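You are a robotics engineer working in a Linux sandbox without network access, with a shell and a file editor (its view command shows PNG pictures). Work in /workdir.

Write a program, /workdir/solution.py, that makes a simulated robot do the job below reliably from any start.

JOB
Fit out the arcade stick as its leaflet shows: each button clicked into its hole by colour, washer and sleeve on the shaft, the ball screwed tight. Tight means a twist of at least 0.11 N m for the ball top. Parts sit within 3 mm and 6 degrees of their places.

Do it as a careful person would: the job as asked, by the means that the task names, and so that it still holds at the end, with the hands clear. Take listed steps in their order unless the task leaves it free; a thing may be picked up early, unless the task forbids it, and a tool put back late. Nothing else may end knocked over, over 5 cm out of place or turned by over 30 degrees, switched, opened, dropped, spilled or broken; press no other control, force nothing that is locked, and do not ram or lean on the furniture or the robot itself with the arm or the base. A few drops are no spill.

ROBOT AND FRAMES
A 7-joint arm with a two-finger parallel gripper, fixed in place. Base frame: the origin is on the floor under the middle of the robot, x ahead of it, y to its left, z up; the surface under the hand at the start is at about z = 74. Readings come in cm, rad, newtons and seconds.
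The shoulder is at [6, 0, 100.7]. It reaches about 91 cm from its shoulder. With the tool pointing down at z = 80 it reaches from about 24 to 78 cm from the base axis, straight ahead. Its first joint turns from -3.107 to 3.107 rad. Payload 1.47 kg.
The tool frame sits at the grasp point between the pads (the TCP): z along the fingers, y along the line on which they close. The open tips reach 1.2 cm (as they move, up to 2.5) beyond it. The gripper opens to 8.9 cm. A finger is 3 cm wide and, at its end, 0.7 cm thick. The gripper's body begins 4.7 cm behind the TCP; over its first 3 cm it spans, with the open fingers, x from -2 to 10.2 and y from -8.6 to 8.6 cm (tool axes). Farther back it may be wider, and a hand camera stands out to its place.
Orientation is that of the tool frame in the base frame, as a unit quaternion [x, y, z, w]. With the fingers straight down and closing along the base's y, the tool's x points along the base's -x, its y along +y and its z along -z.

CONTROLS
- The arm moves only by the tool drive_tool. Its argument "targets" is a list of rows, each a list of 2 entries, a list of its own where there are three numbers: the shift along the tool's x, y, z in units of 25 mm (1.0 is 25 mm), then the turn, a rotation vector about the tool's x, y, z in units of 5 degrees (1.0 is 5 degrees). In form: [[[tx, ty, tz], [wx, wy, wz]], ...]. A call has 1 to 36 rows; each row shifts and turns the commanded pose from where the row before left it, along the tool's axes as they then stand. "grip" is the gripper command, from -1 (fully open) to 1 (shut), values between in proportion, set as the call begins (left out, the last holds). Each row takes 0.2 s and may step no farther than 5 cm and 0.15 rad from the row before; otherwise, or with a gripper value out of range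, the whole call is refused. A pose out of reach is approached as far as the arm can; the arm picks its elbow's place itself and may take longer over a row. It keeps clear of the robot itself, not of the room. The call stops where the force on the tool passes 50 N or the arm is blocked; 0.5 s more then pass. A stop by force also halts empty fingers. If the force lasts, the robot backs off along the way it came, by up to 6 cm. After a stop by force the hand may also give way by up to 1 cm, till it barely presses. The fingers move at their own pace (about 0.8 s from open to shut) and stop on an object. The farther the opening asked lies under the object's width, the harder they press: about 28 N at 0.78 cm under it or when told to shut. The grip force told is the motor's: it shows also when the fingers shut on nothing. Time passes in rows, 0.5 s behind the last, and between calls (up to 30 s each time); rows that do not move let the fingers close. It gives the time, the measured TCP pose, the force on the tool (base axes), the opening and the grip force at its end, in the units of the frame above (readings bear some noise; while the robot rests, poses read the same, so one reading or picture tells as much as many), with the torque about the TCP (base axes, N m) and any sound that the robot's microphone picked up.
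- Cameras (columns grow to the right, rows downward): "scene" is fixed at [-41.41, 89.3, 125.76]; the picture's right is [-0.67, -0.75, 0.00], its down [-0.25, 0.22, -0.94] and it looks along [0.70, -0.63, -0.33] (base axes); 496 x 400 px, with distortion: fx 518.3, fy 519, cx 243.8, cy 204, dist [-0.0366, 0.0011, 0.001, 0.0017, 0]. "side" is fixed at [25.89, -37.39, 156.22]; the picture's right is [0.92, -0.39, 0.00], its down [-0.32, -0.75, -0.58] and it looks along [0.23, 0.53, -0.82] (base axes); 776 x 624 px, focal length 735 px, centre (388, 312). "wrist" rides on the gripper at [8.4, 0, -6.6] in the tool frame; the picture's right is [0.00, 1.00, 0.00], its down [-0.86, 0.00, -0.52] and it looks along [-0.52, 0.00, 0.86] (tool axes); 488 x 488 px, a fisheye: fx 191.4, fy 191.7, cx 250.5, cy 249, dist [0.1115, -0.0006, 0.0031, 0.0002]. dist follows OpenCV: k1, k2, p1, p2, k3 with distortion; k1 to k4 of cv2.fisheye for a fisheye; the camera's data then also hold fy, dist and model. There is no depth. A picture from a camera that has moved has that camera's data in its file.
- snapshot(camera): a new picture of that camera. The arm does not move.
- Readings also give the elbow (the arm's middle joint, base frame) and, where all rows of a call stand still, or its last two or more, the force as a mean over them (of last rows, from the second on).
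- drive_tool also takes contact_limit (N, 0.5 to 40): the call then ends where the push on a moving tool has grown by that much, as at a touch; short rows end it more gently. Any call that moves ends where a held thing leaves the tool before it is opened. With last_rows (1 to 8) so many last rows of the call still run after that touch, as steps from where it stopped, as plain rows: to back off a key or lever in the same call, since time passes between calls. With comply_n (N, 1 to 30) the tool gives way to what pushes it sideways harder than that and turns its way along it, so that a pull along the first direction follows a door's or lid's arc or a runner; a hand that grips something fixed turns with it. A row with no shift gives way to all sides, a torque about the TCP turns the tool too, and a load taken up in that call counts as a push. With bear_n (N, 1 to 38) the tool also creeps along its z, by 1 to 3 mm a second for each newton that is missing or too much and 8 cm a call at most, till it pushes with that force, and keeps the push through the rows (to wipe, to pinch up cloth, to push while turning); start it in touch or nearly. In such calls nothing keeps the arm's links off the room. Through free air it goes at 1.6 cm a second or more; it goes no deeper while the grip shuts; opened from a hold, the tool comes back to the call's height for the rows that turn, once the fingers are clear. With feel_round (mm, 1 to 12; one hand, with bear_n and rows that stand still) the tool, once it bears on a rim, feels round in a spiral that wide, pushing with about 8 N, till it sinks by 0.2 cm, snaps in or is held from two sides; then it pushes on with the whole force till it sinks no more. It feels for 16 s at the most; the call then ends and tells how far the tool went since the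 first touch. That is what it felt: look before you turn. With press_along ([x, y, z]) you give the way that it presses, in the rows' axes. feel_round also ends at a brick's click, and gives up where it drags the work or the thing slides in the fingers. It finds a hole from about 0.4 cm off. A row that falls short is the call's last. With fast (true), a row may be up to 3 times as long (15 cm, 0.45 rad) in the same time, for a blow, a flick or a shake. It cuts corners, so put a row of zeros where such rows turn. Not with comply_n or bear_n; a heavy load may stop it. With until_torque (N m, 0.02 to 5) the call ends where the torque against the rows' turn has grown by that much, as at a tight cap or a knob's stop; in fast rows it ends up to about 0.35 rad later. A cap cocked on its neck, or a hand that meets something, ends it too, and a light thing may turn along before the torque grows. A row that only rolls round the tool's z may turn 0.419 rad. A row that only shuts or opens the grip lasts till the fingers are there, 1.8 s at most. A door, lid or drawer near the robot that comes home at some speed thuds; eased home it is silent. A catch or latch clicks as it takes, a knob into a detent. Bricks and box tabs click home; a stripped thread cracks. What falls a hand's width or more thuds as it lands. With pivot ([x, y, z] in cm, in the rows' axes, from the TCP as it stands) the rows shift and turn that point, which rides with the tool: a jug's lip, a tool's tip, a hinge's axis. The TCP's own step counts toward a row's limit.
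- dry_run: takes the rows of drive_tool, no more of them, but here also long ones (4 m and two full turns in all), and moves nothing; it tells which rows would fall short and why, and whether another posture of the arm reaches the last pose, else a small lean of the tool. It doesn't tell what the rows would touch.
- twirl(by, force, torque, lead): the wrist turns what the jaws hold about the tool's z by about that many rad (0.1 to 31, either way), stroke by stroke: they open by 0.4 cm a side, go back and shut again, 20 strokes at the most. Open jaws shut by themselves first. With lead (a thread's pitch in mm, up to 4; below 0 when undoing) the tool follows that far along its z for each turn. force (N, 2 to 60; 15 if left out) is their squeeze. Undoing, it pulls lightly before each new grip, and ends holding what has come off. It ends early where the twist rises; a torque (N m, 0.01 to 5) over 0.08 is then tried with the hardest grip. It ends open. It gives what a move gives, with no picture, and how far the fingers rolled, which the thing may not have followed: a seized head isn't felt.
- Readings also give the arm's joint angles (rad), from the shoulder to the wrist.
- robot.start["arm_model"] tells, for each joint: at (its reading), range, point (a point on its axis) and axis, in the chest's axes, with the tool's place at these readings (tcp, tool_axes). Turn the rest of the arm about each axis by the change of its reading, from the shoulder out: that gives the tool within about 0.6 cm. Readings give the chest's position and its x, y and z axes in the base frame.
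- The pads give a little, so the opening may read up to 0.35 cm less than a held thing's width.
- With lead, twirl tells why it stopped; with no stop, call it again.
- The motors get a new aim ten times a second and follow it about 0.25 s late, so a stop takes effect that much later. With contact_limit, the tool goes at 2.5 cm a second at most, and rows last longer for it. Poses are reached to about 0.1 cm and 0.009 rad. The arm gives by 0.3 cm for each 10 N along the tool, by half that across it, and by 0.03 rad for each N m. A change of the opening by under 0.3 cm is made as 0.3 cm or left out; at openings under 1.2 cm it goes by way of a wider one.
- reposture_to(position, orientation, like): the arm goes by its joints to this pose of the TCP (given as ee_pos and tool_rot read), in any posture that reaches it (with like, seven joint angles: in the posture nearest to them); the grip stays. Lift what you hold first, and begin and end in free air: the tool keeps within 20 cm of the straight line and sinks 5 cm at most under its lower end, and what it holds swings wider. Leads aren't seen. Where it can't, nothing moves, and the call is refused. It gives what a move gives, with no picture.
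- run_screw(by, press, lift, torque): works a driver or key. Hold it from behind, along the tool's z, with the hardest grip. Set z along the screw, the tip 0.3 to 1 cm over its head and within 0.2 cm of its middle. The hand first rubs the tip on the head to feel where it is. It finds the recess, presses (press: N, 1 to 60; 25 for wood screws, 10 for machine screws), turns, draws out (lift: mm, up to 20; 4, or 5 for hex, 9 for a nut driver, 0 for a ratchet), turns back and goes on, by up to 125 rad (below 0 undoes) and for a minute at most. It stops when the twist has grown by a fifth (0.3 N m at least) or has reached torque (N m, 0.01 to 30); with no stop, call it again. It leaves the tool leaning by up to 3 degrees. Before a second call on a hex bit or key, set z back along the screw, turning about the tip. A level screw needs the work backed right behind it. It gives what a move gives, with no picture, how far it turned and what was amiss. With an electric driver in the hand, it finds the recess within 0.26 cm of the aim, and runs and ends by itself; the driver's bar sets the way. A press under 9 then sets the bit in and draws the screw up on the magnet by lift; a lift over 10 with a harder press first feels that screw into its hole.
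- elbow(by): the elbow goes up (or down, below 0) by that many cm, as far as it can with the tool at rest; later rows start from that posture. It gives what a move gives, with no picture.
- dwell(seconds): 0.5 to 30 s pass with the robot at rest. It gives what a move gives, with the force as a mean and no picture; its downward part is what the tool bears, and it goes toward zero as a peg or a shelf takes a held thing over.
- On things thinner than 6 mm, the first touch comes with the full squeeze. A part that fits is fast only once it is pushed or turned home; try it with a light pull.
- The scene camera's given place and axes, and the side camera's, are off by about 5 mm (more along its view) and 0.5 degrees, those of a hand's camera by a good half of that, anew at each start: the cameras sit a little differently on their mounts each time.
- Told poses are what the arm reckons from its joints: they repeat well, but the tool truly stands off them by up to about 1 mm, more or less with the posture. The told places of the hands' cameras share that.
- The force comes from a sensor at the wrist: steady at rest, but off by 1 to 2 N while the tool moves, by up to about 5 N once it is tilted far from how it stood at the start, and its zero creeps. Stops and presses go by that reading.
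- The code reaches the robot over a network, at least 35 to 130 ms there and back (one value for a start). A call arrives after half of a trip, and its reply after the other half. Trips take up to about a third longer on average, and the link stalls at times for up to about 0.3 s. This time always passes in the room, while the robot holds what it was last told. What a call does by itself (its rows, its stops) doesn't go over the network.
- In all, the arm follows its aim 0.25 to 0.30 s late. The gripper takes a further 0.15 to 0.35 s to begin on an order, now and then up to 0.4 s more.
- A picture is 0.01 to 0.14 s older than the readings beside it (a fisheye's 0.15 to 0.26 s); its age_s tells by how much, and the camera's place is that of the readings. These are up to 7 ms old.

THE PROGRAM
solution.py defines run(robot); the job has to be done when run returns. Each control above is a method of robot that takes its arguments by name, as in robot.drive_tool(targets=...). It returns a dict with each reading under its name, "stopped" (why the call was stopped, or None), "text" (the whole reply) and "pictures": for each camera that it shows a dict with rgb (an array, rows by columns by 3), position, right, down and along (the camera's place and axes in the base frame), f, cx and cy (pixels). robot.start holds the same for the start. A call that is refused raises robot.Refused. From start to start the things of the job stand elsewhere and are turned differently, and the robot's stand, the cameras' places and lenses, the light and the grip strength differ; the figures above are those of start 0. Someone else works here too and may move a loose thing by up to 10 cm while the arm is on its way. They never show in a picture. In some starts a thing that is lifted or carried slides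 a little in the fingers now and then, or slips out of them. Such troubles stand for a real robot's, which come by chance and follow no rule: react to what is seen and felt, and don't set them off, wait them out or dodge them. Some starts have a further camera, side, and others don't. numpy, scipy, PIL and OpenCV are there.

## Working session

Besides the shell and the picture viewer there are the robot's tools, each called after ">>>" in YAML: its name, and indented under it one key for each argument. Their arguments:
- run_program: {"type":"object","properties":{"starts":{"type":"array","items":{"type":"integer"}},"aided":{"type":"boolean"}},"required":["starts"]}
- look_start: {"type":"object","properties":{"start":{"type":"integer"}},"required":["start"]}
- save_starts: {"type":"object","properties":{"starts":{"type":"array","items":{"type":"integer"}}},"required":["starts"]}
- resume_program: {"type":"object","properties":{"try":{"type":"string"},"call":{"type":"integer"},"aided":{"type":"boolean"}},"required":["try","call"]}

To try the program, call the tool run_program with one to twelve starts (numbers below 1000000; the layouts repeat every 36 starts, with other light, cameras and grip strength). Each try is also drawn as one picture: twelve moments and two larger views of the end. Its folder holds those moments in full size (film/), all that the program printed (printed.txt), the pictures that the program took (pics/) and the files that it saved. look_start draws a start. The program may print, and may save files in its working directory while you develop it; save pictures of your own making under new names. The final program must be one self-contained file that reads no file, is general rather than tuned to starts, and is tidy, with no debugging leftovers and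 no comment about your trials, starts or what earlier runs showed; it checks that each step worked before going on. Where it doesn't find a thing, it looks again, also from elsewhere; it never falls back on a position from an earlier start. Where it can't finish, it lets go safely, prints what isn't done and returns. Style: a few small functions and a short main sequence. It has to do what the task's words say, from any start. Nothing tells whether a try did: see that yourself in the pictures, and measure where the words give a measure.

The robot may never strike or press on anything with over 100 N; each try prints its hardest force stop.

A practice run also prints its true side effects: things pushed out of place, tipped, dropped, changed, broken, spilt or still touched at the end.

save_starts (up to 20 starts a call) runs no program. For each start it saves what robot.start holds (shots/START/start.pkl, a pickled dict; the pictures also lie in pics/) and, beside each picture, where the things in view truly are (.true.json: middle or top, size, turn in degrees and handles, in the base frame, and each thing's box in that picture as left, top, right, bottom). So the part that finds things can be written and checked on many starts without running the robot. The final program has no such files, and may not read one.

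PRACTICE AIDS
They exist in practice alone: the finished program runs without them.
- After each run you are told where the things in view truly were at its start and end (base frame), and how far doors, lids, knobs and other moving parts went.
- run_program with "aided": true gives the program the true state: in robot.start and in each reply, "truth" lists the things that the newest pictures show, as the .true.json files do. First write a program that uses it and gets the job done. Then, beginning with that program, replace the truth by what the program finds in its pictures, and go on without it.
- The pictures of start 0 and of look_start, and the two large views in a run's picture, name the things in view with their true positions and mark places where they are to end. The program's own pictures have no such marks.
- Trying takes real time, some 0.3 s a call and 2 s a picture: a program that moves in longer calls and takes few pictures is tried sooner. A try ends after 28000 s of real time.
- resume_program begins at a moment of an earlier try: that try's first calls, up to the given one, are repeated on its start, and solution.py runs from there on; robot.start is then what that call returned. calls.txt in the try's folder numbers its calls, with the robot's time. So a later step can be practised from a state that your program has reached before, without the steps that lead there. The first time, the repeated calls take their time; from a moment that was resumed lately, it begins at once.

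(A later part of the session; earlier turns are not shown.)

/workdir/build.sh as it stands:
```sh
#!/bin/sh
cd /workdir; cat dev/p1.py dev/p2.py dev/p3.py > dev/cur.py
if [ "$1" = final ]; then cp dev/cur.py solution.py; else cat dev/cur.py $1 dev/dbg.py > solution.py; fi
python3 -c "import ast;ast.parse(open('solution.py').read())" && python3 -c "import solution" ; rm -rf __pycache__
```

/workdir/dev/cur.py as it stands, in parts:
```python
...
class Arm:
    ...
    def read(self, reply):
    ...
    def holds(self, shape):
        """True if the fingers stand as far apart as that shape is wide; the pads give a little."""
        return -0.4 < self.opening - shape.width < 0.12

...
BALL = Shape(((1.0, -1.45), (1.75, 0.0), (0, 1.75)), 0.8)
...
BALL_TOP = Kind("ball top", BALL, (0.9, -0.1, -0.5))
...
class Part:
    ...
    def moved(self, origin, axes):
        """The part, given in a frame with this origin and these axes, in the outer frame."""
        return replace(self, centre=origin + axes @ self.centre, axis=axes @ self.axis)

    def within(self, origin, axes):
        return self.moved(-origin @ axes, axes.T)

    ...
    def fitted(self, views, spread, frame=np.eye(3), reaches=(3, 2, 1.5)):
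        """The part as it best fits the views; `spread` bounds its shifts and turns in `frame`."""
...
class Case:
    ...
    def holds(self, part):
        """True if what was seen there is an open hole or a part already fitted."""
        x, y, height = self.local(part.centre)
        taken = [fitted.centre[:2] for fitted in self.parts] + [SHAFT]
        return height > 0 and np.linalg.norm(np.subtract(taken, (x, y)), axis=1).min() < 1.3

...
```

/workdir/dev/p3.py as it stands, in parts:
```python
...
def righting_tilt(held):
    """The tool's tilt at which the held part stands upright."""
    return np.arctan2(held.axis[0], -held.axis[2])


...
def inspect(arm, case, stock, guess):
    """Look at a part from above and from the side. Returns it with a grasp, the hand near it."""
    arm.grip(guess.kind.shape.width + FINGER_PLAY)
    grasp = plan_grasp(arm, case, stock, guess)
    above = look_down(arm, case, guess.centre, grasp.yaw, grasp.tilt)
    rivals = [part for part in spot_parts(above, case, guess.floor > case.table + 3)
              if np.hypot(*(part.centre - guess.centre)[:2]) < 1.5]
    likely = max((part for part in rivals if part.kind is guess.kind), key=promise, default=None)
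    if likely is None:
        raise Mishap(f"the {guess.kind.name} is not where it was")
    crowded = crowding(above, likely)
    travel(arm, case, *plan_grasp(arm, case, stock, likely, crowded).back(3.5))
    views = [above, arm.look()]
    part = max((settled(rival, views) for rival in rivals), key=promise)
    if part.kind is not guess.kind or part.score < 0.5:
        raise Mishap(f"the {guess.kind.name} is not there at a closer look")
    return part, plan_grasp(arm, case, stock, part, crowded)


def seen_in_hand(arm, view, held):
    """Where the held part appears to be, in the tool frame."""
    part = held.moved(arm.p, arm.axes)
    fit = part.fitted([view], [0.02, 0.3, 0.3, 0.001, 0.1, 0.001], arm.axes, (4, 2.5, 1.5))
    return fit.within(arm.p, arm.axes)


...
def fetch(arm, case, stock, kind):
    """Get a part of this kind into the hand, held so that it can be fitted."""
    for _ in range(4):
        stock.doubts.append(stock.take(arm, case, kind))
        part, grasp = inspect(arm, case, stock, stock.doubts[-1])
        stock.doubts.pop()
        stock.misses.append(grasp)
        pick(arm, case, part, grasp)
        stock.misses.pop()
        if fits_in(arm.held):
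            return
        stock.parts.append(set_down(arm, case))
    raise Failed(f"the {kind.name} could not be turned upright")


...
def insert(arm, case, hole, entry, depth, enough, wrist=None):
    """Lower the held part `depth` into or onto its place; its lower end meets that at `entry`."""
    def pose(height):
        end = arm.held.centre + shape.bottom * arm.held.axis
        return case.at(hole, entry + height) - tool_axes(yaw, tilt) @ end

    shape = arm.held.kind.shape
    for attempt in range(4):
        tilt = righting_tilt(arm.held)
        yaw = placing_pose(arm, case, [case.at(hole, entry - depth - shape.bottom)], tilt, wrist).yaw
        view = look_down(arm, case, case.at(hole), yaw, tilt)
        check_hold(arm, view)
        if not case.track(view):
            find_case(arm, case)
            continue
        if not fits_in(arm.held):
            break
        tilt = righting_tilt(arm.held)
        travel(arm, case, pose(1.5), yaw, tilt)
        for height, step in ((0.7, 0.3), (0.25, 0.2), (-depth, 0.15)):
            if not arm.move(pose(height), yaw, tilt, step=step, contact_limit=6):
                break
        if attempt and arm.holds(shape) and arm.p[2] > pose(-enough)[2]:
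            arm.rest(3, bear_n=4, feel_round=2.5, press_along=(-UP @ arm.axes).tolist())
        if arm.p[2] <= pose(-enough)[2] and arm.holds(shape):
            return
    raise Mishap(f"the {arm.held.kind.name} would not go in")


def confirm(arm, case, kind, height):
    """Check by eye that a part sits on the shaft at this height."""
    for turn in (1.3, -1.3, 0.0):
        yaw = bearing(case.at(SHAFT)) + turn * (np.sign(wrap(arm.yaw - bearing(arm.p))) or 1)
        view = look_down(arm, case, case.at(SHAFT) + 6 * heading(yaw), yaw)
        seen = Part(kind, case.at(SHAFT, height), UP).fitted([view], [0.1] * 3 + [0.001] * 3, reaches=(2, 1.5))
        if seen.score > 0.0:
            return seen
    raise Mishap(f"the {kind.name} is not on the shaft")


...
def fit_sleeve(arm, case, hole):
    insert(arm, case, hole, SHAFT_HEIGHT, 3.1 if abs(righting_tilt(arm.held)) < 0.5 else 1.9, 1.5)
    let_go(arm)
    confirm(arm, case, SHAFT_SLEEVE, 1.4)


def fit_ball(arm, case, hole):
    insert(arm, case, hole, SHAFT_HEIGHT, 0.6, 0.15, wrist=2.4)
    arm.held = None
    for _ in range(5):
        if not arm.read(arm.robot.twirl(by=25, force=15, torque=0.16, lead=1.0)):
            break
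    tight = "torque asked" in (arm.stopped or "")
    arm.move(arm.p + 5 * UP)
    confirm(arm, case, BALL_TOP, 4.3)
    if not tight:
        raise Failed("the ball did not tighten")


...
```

>>> run_program:
  starts: [20,4,6]
  aided: true

```text
start 20: the program ran to its end; ended at 394 s after 166 calls; force stops 0; side effects: none; picture: runs/010_start20/film.png
truly, at the start (base frame, cm): arcade stick case middle [48.0, 16.9, 78.7], turned -99.0 degrees; dust washer middle [49.2, 42.0, 75.3], turned -90.0 degrees; shaft sleeve middle [53.8, 49.3, 74.6], turned -147.0 degrees; red arcade button middle [49.6, -14.1, 75.8], turned -86.0 degrees; yellow arcade button middle [36.4, -8.3, 75.8], turned -86.0 degrees; green arcade button middle [43.3, -14.6, 75.8], turned -86.0 degrees; blue arcade button middle [55.5, -6.8, 75.8], turned -86.0 degrees; blue arcade button middle [36.9, -15.0, 75.8], turned -86.0 degrees; green arcade button middle [49.1, -7.3, 75.8], turned -86.0 degrees; red arcade button middle [42.7, -7.8, 75.8], turned -86.0 degrees; yellow arcade button middle [56.0, -13.6, 75.8], turned -86.0 degrees; small white button middle [36.4, 42.0, 75.8], turned -90.0 degrees; ball top middle [42.6, 42.0, 76.0], turned -90.0 degrees; lever tray middle [46.0, 42.0, 74.6], turned -90.0 degrees; leaflet middle [76.6, 13.2, 87.3], turned -90.0 degrees
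truly, at the end (base frame, cm): arcade stick case middle [47.9, 16.9, 78.7], turned -99.0 degrees; dust washer middle [48.9, 26.0, 79.9], turned -102.0 degrees; shaft sleeve middle [49.0, 26.1, 81.2], turned -87.0 degrees; red arcade button middle [49.6, -14.1, 75.8], turned -86.0 degrees; yellow arcade button middle [36.4, -8.3, 75.8], turned -86.0 degrees; green arcade button middle [43.3, -14.6, 75.8], turned -86.0 degrees; blue arcade button middle [55.5, -6.8, 75.8], turned -86.0 degrees; blue arcade button middle [36.9, -15.0, 75.8], turned -86.0 degrees; green arcade button middle [49.1, -7.3, 75.8], turned -86.0 degrees; red arcade button middle [42.7, -7.8, 75.8], turned -86.0 degrees; yellow arcade button middle [56.0, -13.6, 75.8], turned -86.0 degrees; small white button middle [36.4, 42.0, 75.8], turned -90.0 degrees; ball top middle [49.0, 26.1, 84.1], turned 137.0 degrees; lever tray middle [46.0, 42.0, 74.6], turned -90.0 degrees; leaflet middle [76.6, 13.2, 87.3], turned -90.0 degrees; duster middle [70.5, 45.8, 76.1], its own corners [[67.3, 42.1, 74.1], [74.0, 36.9, 74.1], [65.4, 40.6, 74.1], [77.3, 49.4, 74.1]], 18% lying open
Trying again: the ball top is not there at a closer look.
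The arcade stick is fitted out.

start 4: the program ran to its end; ended at 450 s after 212 calls; force stops 0; side effects: none; picture: runs/010_start4/film.png
truly, at the start (base frame, cm): arcade stick case middle [24.9, 50.1, 78.7], turned -52.0 degrees; dust washer middle [8.6, 68.0, 75.3], turned -45.0 degrees; shaft sleeve middle [10.8, 80.7, 74.6], turned -165.0 degrees; red arcade button middle [49.3, 29.6, 75.8], turned -39.0 degrees; yellow arcade button middle [35.9, 24.0, 75.8], turned -39.0 degrees; green arcade button middle [45.2, 24.6, 75.8], turned -39.0 degrees; blue arcade button middle [48.1, 38.8, 75.8], turned -39.0 degrees; blue arcade button middle [41.2, 19.7, 75.8], turned -39.0 degrees; green arcade button middle [44.0, 33.9, 75.8], turned -39.0 degrees; red arcade button middle [40.0, 28.9, 75.8], turned -39.0 degrees; yellow arcade button middle [53.3, 34.5, 75.8], turned -39.0 degrees; small white button middle [-0.4, 59.0, 75.8], turned -45.0 degrees; ball top middle [4.0, 63.4, 76.0], turned -45.0 degrees; lever tray middle [6.4, 65.8, 74.6], turned -45.0 degrees
truly, at the end (base frame, cm): arcade stick case middle [24.9, 50.1, 78.7], turned -53.0 degrees; dust washer middle [18.9, 57.2, 79.9], turned -56.0 degrees; shaft sleeve middle [19.0, 57.2, 81.2], turned -130.0 degrees; red arcade button middle [49.3, 29.6, 75.8], turned -39.0 degrees; yellow arcade button middle [35.9, 24.0, 75.8], turned -39.0 degrees; green arcade button middle [45.2, 24.6, 75.8], turned -39.0 degrees; blue arcade button middle [48.1, 38.8, 75.8], turned -39.0 degrees; blue arcade button middle [41.2, 19.7, 75.8], turned -39.0 degrees; green arcade button middle [44.0, 33.9, 75.8], turned -39.0 degrees; red arcade button middle [40.0, 28.9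, 75.8], turned -39.0 degrees; yellow arcade button middle [53.3, 34.5, 75.8], turned -39.0 degrees; small white button middle [-0.4, 59.0, 75.8], turned -45.0 degrees; ball top middle [19.0, 57.2, 84.1], turned -54.0 degrees; lever tray middle [6.4, 65.8, 74.6], turned -45.0 degrees; duster middle [21.1, 85.7, 76.1], its own corners [[21.4, 80.9, 74.1], [29.8, 81.9, 74.1], [21.1, 78.5, 74.1], [23.3, 93.1, 74.1]], 18% lying open; leaflet middle [55.1, 57.9, 87.3], turned -38.0 degrees
Trying again: the ball top is not there at a closer look.
The arcade stick is fitted out.

start 6: the program ran to its end; ended at 462 s after 228 calls; force stops 0; side effects: none; picture: runs/010_start6/film.png
truly, at the start (base frame, cm): arcade stick case middle [26.4, 51.2, 78.7], turned -33.0 degrees; dust washer middle [8.6, 68.0, 75.3], turned -45.0 degrees; shaft sleeve middle [8.5, 79.8, 75.2], turned -65.0 degrees; red arcade button middle [49.0, 30.2, 75.8], turned -50.0 degrees; yellow arcade button middle [34.8, 27.2, 75.8], turned -50.0 degrees; green arcade button middle [44.1, 26.1, 75.8], turned -50.0 degrees; blue arcade button middle [49.5, 39.6, 75.8], turned -50.0 degrees; blue arcade button middle [39.2, 22.0, 75.8], turned -50.0 degrees; green arcade button middle [44.6, 35.4, 75.8], turned -50.0 degrees; red arcade button middle [39.7, 31.3, 75.8], turned -50.0 degrees; yellow arcade button middle [53.9, 34.4, 75.8], turned -50.0 degrees; small white button middle [-0.4, 59.0, 75.8], turned -45.0 degrees; ball top middle [4.0, 63.4, 76.0], turned -45.0 degrees; lever tray middle [6.4, 65.8, 74.6], turned -45.0 degrees
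truly, at the end (base frame, cm): arcade stick case middle [26.4, 51.2, 78.7], turned -33.0 degrees; dust washer middle [18.5, 56.0, 79.9], turned -55.0 degrees; shaft sleeve middle [18.5, 56.0, 81.2], turned -115.0 degrees; red arcade button middle [49.0, 30.2, 75.8], turned -50.0 degrees; yellow arcade button middle [34.8, 27.2, 75.8], turned -50.0 degrees; green arcade button middle [44.1, 26.1, 75.8], turned -50.0 degrees; blue arcade button middle [49.5, 39.6, 75.8], turned -50.0 degrees; blue arcade button middle [39.2, 22.0, 75.8], turned -50.0 degrees; green arcade button middle [44.6, 35.4, 75.8], turned -50.0 degrees; red arcade button middle [39.7, 31.3, 75.8], turned -50.0 degrees; yellow arcade button middle [53.9, 34.4, 75.8], turned -50.0 degrees; small white button middle [-0.4, 59.0, 75.8], turned -45.0 degrees; ball top middle [18.5, 55.9, 84.1], turned -63.0 degrees; lever tray middle [6.4, 65.8, 74.6], turned -45.0 degrees; leaflet middle [51.6, 67.5, 87.3], turned -54.0 degrees; duster middle [21.1, 85.7, 76.1], its own corners [[21.4, 80.9, 74.1], [29.8, 81.9, 74.1], [21.1, 78.5, 74.1], [23.3, 93.1, 74.1]], 18% lying open
Trying again: the shaft sleeve is not there at a closer look.
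Trying again: the ball top would not go in.
Trying again: the ball top would not go in.
The arcade stick is fitted out.
```

```bash
cd /workdir; for s in 20 4 6; do echo == $s; grep -v "case v\|placing_pose" runs/010_start$s/notes.txt | cut -c1-175 | sed 's/stopped in row.*//; s/install.//' ; done
```

```text
== 20
   28.7 #22     calibrate/touch_panel/move/drive [43.95, 22.69, 82.28] open 0.0 F [-0.2, -0.1, 0.9] None 
   29.8 #23 calibrate v5  [47.921 16.936 79.81  -1.73 ] [ 0.1349 -0.0818 -0.5297 -0.0016  0.0025  0.0042]
   50.6 #42 survey v11  68
   76.8 #51 settled v13 dust washer[49.14, 42.01, 75.38][-0.0, 0.0, 1.0]s0.77
   76.8 #51 settled v13 dust washer[49.15, 42.02, 75.29][-0.0, 0.0, 1.0]s0.90
   76.8 #51 inspect v13 dust washer[49.15, 42.02, 75.29][-0.0, 0.0, 1.0]s0.90 grasp rel2.40 t0
   83.5 #57 seen_in_hand v14 dust washer[-0.01, -0.0, 2.01][-0.01, 0.0, -1.0]s0.96
   86.1 #59 pick v14  dust washer[-0.0, -0.0, 2.16][0.0, 0.0, -1.0]s0.90 3.8
   86.1 #59 fetch v14 
   90.0 #63 seen_in_hand v15 dust washer[-0.01, 0.02, 2.06][-0.01, 0.0, -1.0]s1.00
   98.7 #67 insert v15  [-0.01, 0.02, -2.84] F [0.4, -0.2, 0.0]
  105.7 #73 confirm v16 dust washer[48.96, 26.08, 80.03][-0.0, -0.0, 1.0]s1.00
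  122.2 #82 settled v18 white button[53.37, 49.24, 76.09][-0.0, -0.0, 1.0]s0.42
  122.2 #82 settled v18 white button[53.63, 49.25, 74.81][0.07, 0.08, -0.99]s0.50
  122.2 #82 settled v18 shaft sleeve[53.77, 49.3, 74.71][-0.57, 0.82, -0.0]s0.81
  122.2 #82 inspect v18 shaft sleeve[53.77, 49.3, 74.71][-0.57, 0.82, -0.0]s0.81 grasp rel-1.77 t-0.5
  128.8 #88 seen_in_hand v19 shaft sleeve[1.48, 0.04, 1.62][0.82, -0.0, -0.57]s0.74
  131.5 #90 pick v19  shaft sleeve[1.49, 0.04, 1.84][0.88, 0.0, -0.47]s0.81 1.28
  131.5 #90 fetch v19 
  136.1 #94 seen_in_hand v20 shaft sleeve[1.5, 0.01, 1.75][0.88, -0.0, -0.48]s1.00
  146.0 #99     fit_sleeve/insert/move/drive [47.97, 28.15, 82.56] open 1.28 F [0.5, -1.2, 1.4] None 
  146.0 #99 insert v20  [-0.03, 0.04, -1.59] F [0.5, -1.2, 1.4]
  153.3 #105 confirm v21 shaft sleeve[48.93, 26.13, 81.06][0.0, -0.0, 1.0]s0.87
  164.8 #113 settled v23 red button[42.67, -7.78, 76.49][-0.0, -0.0, 1.0]s0.83
  164.8 #113 settled v23 red button[42.76, -7.93, 75.21][0.12, -0.21, -0.97]s0.81
  164.8 #113 settled v23 red button[42.87, -7.21, 76.07][0.31, 0.95, 0.1]s0.49
  164.8 #113 settled v23 ball top[42.68, -7.75, 75.86][-0.0, 0.0, 1.0]s0.57
  164.8 #113 inspect RAISED the ball top is not there at a closer look open 4.43 [42.68, -7.72, 81.06]
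  164.8 #113 fetch RAISED the ball top is not there at a closer look open 4.43 [42.68, -7.72, 81.06]
  186.0 #133 survey v29  74
  209.6 #142 settled v31 red button[42.55, 42.04, 76.49][0.0, -0.0, 1.0]s0.73
  209.6 #142 settled v31 red button[42.45, 41.94, 75.21][0.0, -0.12, -0.99]s0.66
  209.6 #142 settled v31 red button[42.02, 42.7, 76.07][-0.76, 0.64, 0.1]s0.34
  209.6 #142 settled v31 red button[41.98, 41.55, 76.07][-0.56, -0.82, 0.1]s0.44
  209.6 #142 settled v31 ball top[42.54, 42.07, 75.86][0.0, -0.0, 1.0]s0.96
  209.6 #142 inspect v31 ball top[42.54, 42.07, 75.86][0.0, -0.0, 1.0]s0.96 grasp rel-1.80 t0
  216.3 #148 seen_in_hand v32 ball top[-0.02, 0.07, 1.49][-0.19, -0.0, -0.98]s0.96
  218.9 #150 pick v32  ball top[-0.01, 0.07, 1.69][0.0, 0.0, -1.0]s0.96 3.44
  218.9 #150 fetch v32 
  228.1 #154 seen_in_hand v33 ball top[0.0, -0.0, 1.64][-0.19, -0.0, -0.98]s1.00
  233.8 #158     fit_ball/insert/move/drive [49.07, 26.04, 86.21] open 3.44 F [2.8, 1.8, 0.2] None 
  233.8 #158 insert v33  [-0.07, 0.12, -0.34] F [2.8, 1.8, 0.2]
  388.7 #161     run/run/fit_ball [49.0, 26.03, 85.94] open 5.04 F [0.4, -0.5, 0.4] None the twist at the wrist rose to the torque asked for 0.7
  392.6 #165 confirm v34 ball top[48.96, 25.98, 84.01][0.0, -0.0, 1.0]s0.97
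== 4
   28.4 #22     calibrate/touch_panel/move/drive [18.14, 50.27, 82.3] open 0.0 F [-0.2, 0.0, 0.5] None 
   29.4 #23 calibrate v5  [24.962 50.115 79.83  -0.919] [-0.3351  0.2318  0.4127  0.0026  0.0009 -0.0036]
   50.3 #42 survey v11  79
   77.1 #51 settled v13 dust washer[8.7, 68.06, 75.41][0.0, 0.0, 1.0]s0.81
   77.1 #51 settled v13 dust washer[8.7, 68.05, 75.31][0.0, 0.0, 1.0]s0.93
   77.1 #51 settled v13 shaft sleeve[8.0, 68.03, 75.13][-0.96, 0.3, -0.0]s0.45
   77.1 #51 inspect v13 dust washer[8.7, 68.05, 75.31][0.0, 0.0, 1.0]s0.93 grasp rel2.40 t0
   83.4 #57 seen_in_hand v14 dust washer[-0.04, -0.02, 2.01][0.01, 0.0, -1.0]s0.96
   85.9 #59 pick v14  dust washer[-0.03, -0.02, 2.11][0.01, 0.0, -1.0]s0.93 3.81
   85.9 #59 fetch v14 
   89.8 #63 seen_in_hand v15 dust washer[-0.04, 0.01, 2.05][0.0, 0.0, -1.0]s0.93
   96.8 #67     fit_washer/insert/move/drive [19.01, 57.23, 84.63] open 3.81 F [0.4, -0.4, 0.6] None 
   99.8 #71 seen_in_hand v16 dust washer[-0.04, -0.0, 2.01][-0.0, 0.0, -1.0]s0.93
  106.9 #75     fit_washer/insert/move/drive [19.03, 57.24, 84.61] open 3.81 F [-0.1, -0.4, 0.3] None 
  111.7 #76     fit_washer/insert/rest/drive [18.98, 57.16, 82.28] open 3.81 F [0.3, 0.2, 0.4] None 
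  111.7 #76 insert v16  [0.02, -0.04, -3.34] F [0.3, 0.2, 0.4]
  118.6 #82 confirm v17 dust washer[19.0, 57.19, 80.04][0.0, -0.0, 1.0]s0.98
  132.1 #91 settled v19 white button[10.87, 80.64, 74.55][0.0, -0.0, 1.0]s0.27
  132.1 #91 settled v19 white button[11.07, 80.78, 74.11][0.08, 0.01, -1.0]s0.34
  132.1 #91 settled v19 shaft sleeve[10.82, 80.72, 74.73][-0.26, 0.97, -0.0]s0.92
  132.1 #91 inspect v19 shaft sleeve[10.82, 80.72, 74.73][-0.26, 0.97, -0.0]s0.92 grasp rel0.33 t0.48
  138.8 #97 seen_in_hand v20 shaft sleeve[-0.15, -0.14, 2.57][-0.89, 0.0, -0.46]s0.32
  142.0 #99 pick v20  shaft sleeve[-0.15, -0.14, 2.62][-0.89, 0.0, -0.46]s0.92 1.29
  152.4 #103     fetch/set_down/move/drive [21.31, 42.62, 83.04] open 1.29 F [0.2, 0.2, 0.4] None 
  155.0 #105 set_down v20 shaft sleeve[21.22, 43.52, 80.53][-0.04, -1.0, 0.07]s1.00
  163.6 #114 settled v22 white button[21.38, 43.48, 79.27][0.01, 0.04, -1.0]s0.33
  163.6 #114 settled v22 white button[22.82, 43.36, 81.18][0.99, -0.07, 0.1]s0.43
  163.6 #114 settled v22 white button[20.24, 43.49, 81.18][-0.99, 0.03, 0.1]s0.47
  163.6 #114 settled v22 shaft sleeve[21.22, 43.45, 80.53][0.02, 1.0, 0.0]s0.55
  163.6 #114 inspect v22 shaft sleeve[21.22, 43.45, 80.53][0.02, 1.0, 0.0]s0.55 grasp rel0.33 t0.8
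  170.5 #120 seen_in_hand v23 shaft sleeve[-0.82, 0.06, 2.36][-0.77, 0.0, -0.64]s0.46
  172.9 #122 pick v23  shaft sleeve[-0.82, 0.06, 2.31][-0.7, 0.0, -0.71]s0.55 1.29
  172.9 #122 fetch v23 
  178.8 #127 seen_in_hand v24 shaft sleeve[-0.82, -0.03, 2.4][-0.75, 0.0, -0.66]s0.71
  188.5 #133     fit_sleeve/insert/move/drive [17.12, 58.05, 84.92] open 1.29 F [0.1, -0.1, 1.1] None 
  193.7 #138 seen_in_hand v25 shaft sleeve[-0.82, -0.03, 2.41][-0.74, 0.0, -0.67]s0.68
  204.2 #144 insert v25  [-0.08, 0.0, -1.85] F [0.0, 2.9, 1.4]
  211.8 #151 confirm v26 shaft sleeve[19.08, 57.18, 81.17][-0.0, -0.0, 1.0]s0.83
  223.9 #159 settled v28 red button[40.05, 28.88, 76.51][-0.0, -0.0, 1.0]s0.85
  223.9 #159 settled v28 red button[40.02, 28.71, 75.23][-0.05, -0.22, -0.97]s0.79
  223.9 #159 settled v28 red button[40.2, 29.65, 76.09][-0.14, 0.99, 0.1]s0.43
  223.9 #159 settled v28 red button[39.87, 28.21, 76.09][-0.12, -0.99, 0.1]s0.48
  223.9 #159 settled v28 ball top[40.07, 28.91, 75.88][0.0, -0.0, 1.0]s0.61
  223.9 #159 inspect RAISED the ball top is not there at a closer look open 4.37 [40.09, 28.88, 81.08]
  223.9 #159 fetch RAISED the ball top is not there at a closer look open 4.37 [40.09, 28.88, 81.08]
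  245.7 #179 survey v34  66
  270.6 #188 settled v36 red button[4.05, 63.36, 76.51][0.0, -0.0, 1.0]s0.66
  270.6 #188 settled v36 red button[4.14, 63.21, 75.23][0.1, -0.21, -0.97]s0.54
  270.6 #188 settled v36 red button[4.5, 62.64, 76.09][0.55, -0.83, 0.1]s0.46
  270.6 #188 settled v36 red button[3.93, 64.24, 76.09][-0.28, 0.95, 0.1]s0.48
  270.6 #188 settled v36 ball top[4.05, 63.4, 75.88][-0.0, -0.0, 1.0]s0.85
  270.6 #188 inspect v36 ball top[4.05, 63.4, 75.88][-0.0, -0.0, 1.0]s0.85 grasp rel2.40 t0
  277.4 #194 seen_in_hand v37 ball top[0.11, 0.0, 1.57][0.0, -0.0, -1.0]s0.96
  279.9 #196 pick v37  ball top[0.1, 0.0, 1.65][0.0, 0.0, -1.0]s0.85 3.48
  279.9 #196 fetch v37 
  284.1 #200 seen_in_hand v38 ball top[0.11, -0.02, 1.55][-0.03, -0.0, -1.0]s0.96
  289.7 #204     fit_ball/insert/move/drive [19.15, 57.25, 86.25] open 3.48 F [0.4, 0.3, 0.2] None 
  289.7 #204 insert v38  [0.02, 0.02, -0.28] F [0.4, 0.3, 0.2]
  444.3 #207     run/run/fit_ball [19.06, 57.15, 86.06] open 5.11 F [0.1, 0.6, 0.1] None the twist at the wrist rose to the torque asked for 0.7
  448.5 #211 confirm v39 ball top[19.1, 57.14, 84.0][-0.0, -0.0, 1.0]s0.93
== 6
   30.2 #22     calibrate/touch_panel/move/drive [20.3, 49.0, 82.22] open 0.0 F [0.1, -0.3, 0.7] None 
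   31.2 #23 calibrate v5  [26.482 51.14  79.75  -0.585] [ 1.053e-01  2.045e-01  7.289e-01 -1.000e-03  3.500e-03 -7.000e-04]
   52.3 #42 survey v11  75
   78.1 #51 settled v13 dust washer[8.65, 67.93, 75.28][0.0, 0.0, 1.0]s0.74
   78.1 #51 settled v13 dust washer[8.64, 67.92, 75.23][0.0, 0.0, 1.0]s0.85
   78.1 #51 settled v13 shaft sleeve[8.63, 68.58, 75.05][0.17, 0.99, 0.0]s0.51
   78.1 #51 inspect v13 dust washer[8.64, 67.92, 75.23][0.0, 0.0, 1.0]s0.85 grasp rel-0.75 t0
   84.8 #57 seen_in_hand v14 dust washer[-0.01, 0.14, 1.94][-0.01, 0.0, -1.0]s0.92
   87.4 #59 pick v14  dust washer[-0.01, 0.14, 2.02][0.0, 0.0, -1.0]s0.85 3.8
   87.4 #59 fetch v14 
   91.2 #63 seen_in_hand v15 dust washer[-0.01, 0.09, 1.98][-0.0, -0.0, -1.0]s1.00
   99.7 #67 insert v15  [0.06, -0.05, -2.81] F [0.2, -0.1, -0.1]
  105.9 #73 confirm v16 dust washer[18.54, 55.91, 79.89][-0.0, -0.0, 1.0]s0.93
  117.8 #82 settled v18 shaft sleeve[8.5, 79.76, 75.15][-0.0, -0.0, 1.0]s0.49
  117.8 #82 inspect RAISED the shaft sleeve is not there at a closer look open 2.27 [7.46, 78.08, 81.05]
  117.8 #82 fetch RAISED the shaft sleeve is not there at a closer look open 2.27 [7.46, 78.08, 81.05]
  136.7 #102 survey v24  64
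  161.8 #111 settled v26 shaft sleeve[2.65, 73.65, 75.15][-0.0, -0.0, 1.0]s0.84
  161.8 #111 inspect v26 shaft sleeve[2.65, 73.65, 75.15][-0.0, -0.0, 1.0]s0.84 grasp rel0.75 t0.24
  168.5 #117 seen_in_hand v27 shaft sleeve[-0.63, 0.07, 2.68][0.26, 0.0, -0.97]s0.95
  171.2 #119 pick v27  shaft sleeve[-0.64, 0.07, 2.74][0.24, 0.0, -0.97]s0.84 1.27
  171.2 #119 fetch v27 
  176.0 #123 seen_in_hand v28 shaft sleeve[-0.62, 0.04, 2.59][0.16, 0.0, -0.99]s0.80
  184.6 #127     fit_sleeve/insert/move/drive [18.52, 56.09, 85.1] open 1.27 F [0.4, -0.2, -0.6] None 
  184.6 #127 insert v28  [-0.02, -0.01, -2.16] F [0.4, -0.2, -0.6]
  191.6 #133 confirm v29 shaft sleeve[18.6, 55.91, 81.1][-0.0, 0.0, 1.0]s0.87
  203.1 #141 settled v31 red button[4.04, 63.27, 76.43][0.0, -0.0, 1.0]s0.65
  203.1 #141 settled v31 red button[4.17, 63.25, 75.15][0.06, 0.07, -1.0]s0.53
  203.1 #141 settled v31 red button[4.17, 62.63, 76.01][0.4, -0.91, 0.1]s0.46
  203.1 #141 settled v31 red button[3.78, 64.16, 76.01][-0.22, 0.97, 0.1]s0.50
  203.1 #141 settled v31 ball top[4.03, 63.27, 75.8][-0.0, -0.0, 1.0]s0.72
  203.1 #141 inspect v31 ball top[4.03, 63.27, 75.8][-0.0, -0.0, 1.0]s0.72 grasp rel2.55 t0
  210.5 #147 seen_in_hand v32 ball top[0.02, -0.05, 1.65][-0.0, -0.0, -1.0]s0.83
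  213.1 #149 pick v32  ball top[0.03, -0.05, 1.75][0.0, 0.0, -1.0]s0.72 3.35
  213.1 #149 fetch v32 
  217.4 #153 seen_in_hand v33 ball top[0.02, -0.04, 1.57][-0.19, 0.0, -0.98]s0.96
  217.4 #153 insert RAISED the ball top would not go in open 3.35 [25.41, 60.61, 87.71]
  224.0 #156     set_down/move/drive [15.03, 50.34, 83.06] open 3.35 F [0.4, -0.2, 0.5] None 
  226.9 #158 set_down v33 ball top[15.27, 50.4, 81.2][-0.0, -0.0, 1.0]s1.00
  237.8 #168 settled v35 red button[15.57, 50.63, 81.83][-0.0, -0.0, 1.0]s0.63
  237.8 #168 settled v35 red button[15.58, 50.67, 80.55][-0.05, -0.02, -1.0]s0.60
  237.8 #168 settled v35 red button[16.05, 50.07, 81.41][0.54, -0.84, 0.1]s0.36
  237.8 #168 settled v35 red button[16.13, 51.31, 81.41][0.6, 0.8, 0.1]s0.45
  237.8 #168 settled v35 red button[15.2, 51.38, 81.41][-0.56, 0.83, 0.1]s0.50
  237.8 #168 settled v35 ball top[15.57, 50.64, 81.2][-0.0, -0.0, 1.0]s0.85
  237.8 #168 inspect v35 ball top[15.57, 50.64, 81.2][-0.0, -0.0, 1.0]s0.85 grasp rel2.40 t0
  245.0 #174 seen_in_hand v36 ball top[0.04, -0.02, 1.61][0.0, 0.0, -1.0]s0.88
  247.7 #176 pick v36  ball top[0.04, -0.02, 1.69][0.0, 0.0, -1.0]s0.85 3.35
  247.7 #176 fetch v36 
  250.2 #179 seen_in_hand v37 ball top[0.04, -0.05, 1.57][-0.14, -0.0, -0.99]s1.00
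  255.8 #183     fit_ball/insert/move/drive [18.44, 55.83, 86.52] open 3.35 F [-0.2, -0.3, 0.4] None 
  259.8 #188 seen_in_hand v38 ball top[0.04, -0.06, 1.57][-0.28, -0.0, -0.96]s1.00
  259.8 #188 insert RAISED the ball top would not go in open 3.35 [25.53, 60.62, 87.71]
  267.1 #192     set_down/move/drive [14.93, 50.22, 83.04] open 3.35 F [0.3, 0.0, 0.3] None 
  269.8 #194 set_down v38 ball top[15.29, 50.41, 81.2][0.0, 0.0, 1.0]s1.00
  280.6 #204 settled v40 red button[15.63, 50.65, 81.83][0.0, -0.0, 1.0]s0.70
  280.6 #204 settled v40 red button[15.55, 50.6, 81.28][-0.05, -0.02, -1.0]s0.60
  280.6 #204 settled v40 red button[16.42, 50.99, 81.41][0.96, 0.25, 0.1]s0.39
  280.6 #204 settled v40 red button[16.16, 49.92, 81.41][0.59, -0.8, 0.1]s0.44
  280.6 #204 settled v40 ball top[15.63, 50.66, 81.2][-0.0, -0.0, 1.0]s0.85
  280.6 #204 inspect v40 ball top[15.63, 50.66, 81.2][-0.0, -0.0, 1.0]s0.85 grasp rel2.40 t0
  288.1 #210 seen_in_hand v41 ball top[-0.04, -0.04, 1.71][0.0, -0.0, -1.0]s0.92
  290.7 #212 pick v41  ball top[-0.04, -0.04, 1.73][-0.0, 0.0, -1.0]s0.85 3.35
  290.7 #212 fetch v41 
  294.1 #216 seen_in_hand v42 ball top[-0.04, -0.03, 1.64][-0.07, -0.0, -1.0]s0.96
  299.9 #220     fit_ball/insert/move/drive [18.54, 55.94, 86.23] open 3.35 F [0.1, -0.1, -0.4] None 
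  299.9 #220 insert v42  [-0.06, 0.02, -0.3] F [0.1, -0.1, -0.4]
  456.5 #223     run/run/fit_ball [18.51, 55.92, 85.69] open 5.0 F [-0.1, -0.5, -0.9] None the twist at the wrist rose to the torque asked for 0.72
  460.7 #227 confirm v43 ball top[18.62, 55.86, 83.99][0.0, 0.0, 1.0]s0.95
```

```bash
cd /workdir && python3 - <<'E'
p='/workdir/dev/p3.py'; s=open(p).read()
def rep(a,b):
    global s
    assert a in s,a
    s=s.replace(a,b)
rep("""    part = held.moved(arm.p, arm.axes)
    fit = part.fitted([view], [0.02, 0.3, 0.3, 0.001, 0.1, 0.001], arm.axes, (4, 2.5, 1.5))
    return fit.within(arm.p, arm.axes)
""","""    spread = [0.02, 0.3, 0.3, 0.001, 0.001 if held.kind.shape is BALL else 0.1, 0.001]
    fit = held.moved(arm.p, arm.axes).fitted([view], spread, arm.axes, (4, 2.5, 1.5))
    return fit.within(arm.p, arm.axes) if fit.score > 0.5 else held
""")
rep("if attempt and arm.holds(shape) and arm.p[2]","if arm.holds(shape) and arm.p[2]")
rep("    for attempt in range(4):\n        tilt = righting_tilt(arm.held)","    for _ in range(4):\n        tilt = righting_tilt(arm.held)")
rep("part.score < 0.5:","part.score < (0.35 if guess.score == 1 else 0.5):")
rep("seen.score > 0.0","seen.score > 0.6")
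rep("confirm(arm, case, BALL_TOP, 4.3)","confirm(arm, case, BALL_TOP, 4.2)")
rep("SHAFT_SLEEVE, 1.4)","SHAFT_SLEEVE, 1.35)")
open(p,'w').write(s)
E
./build.sh
```

```text
(no output)
```

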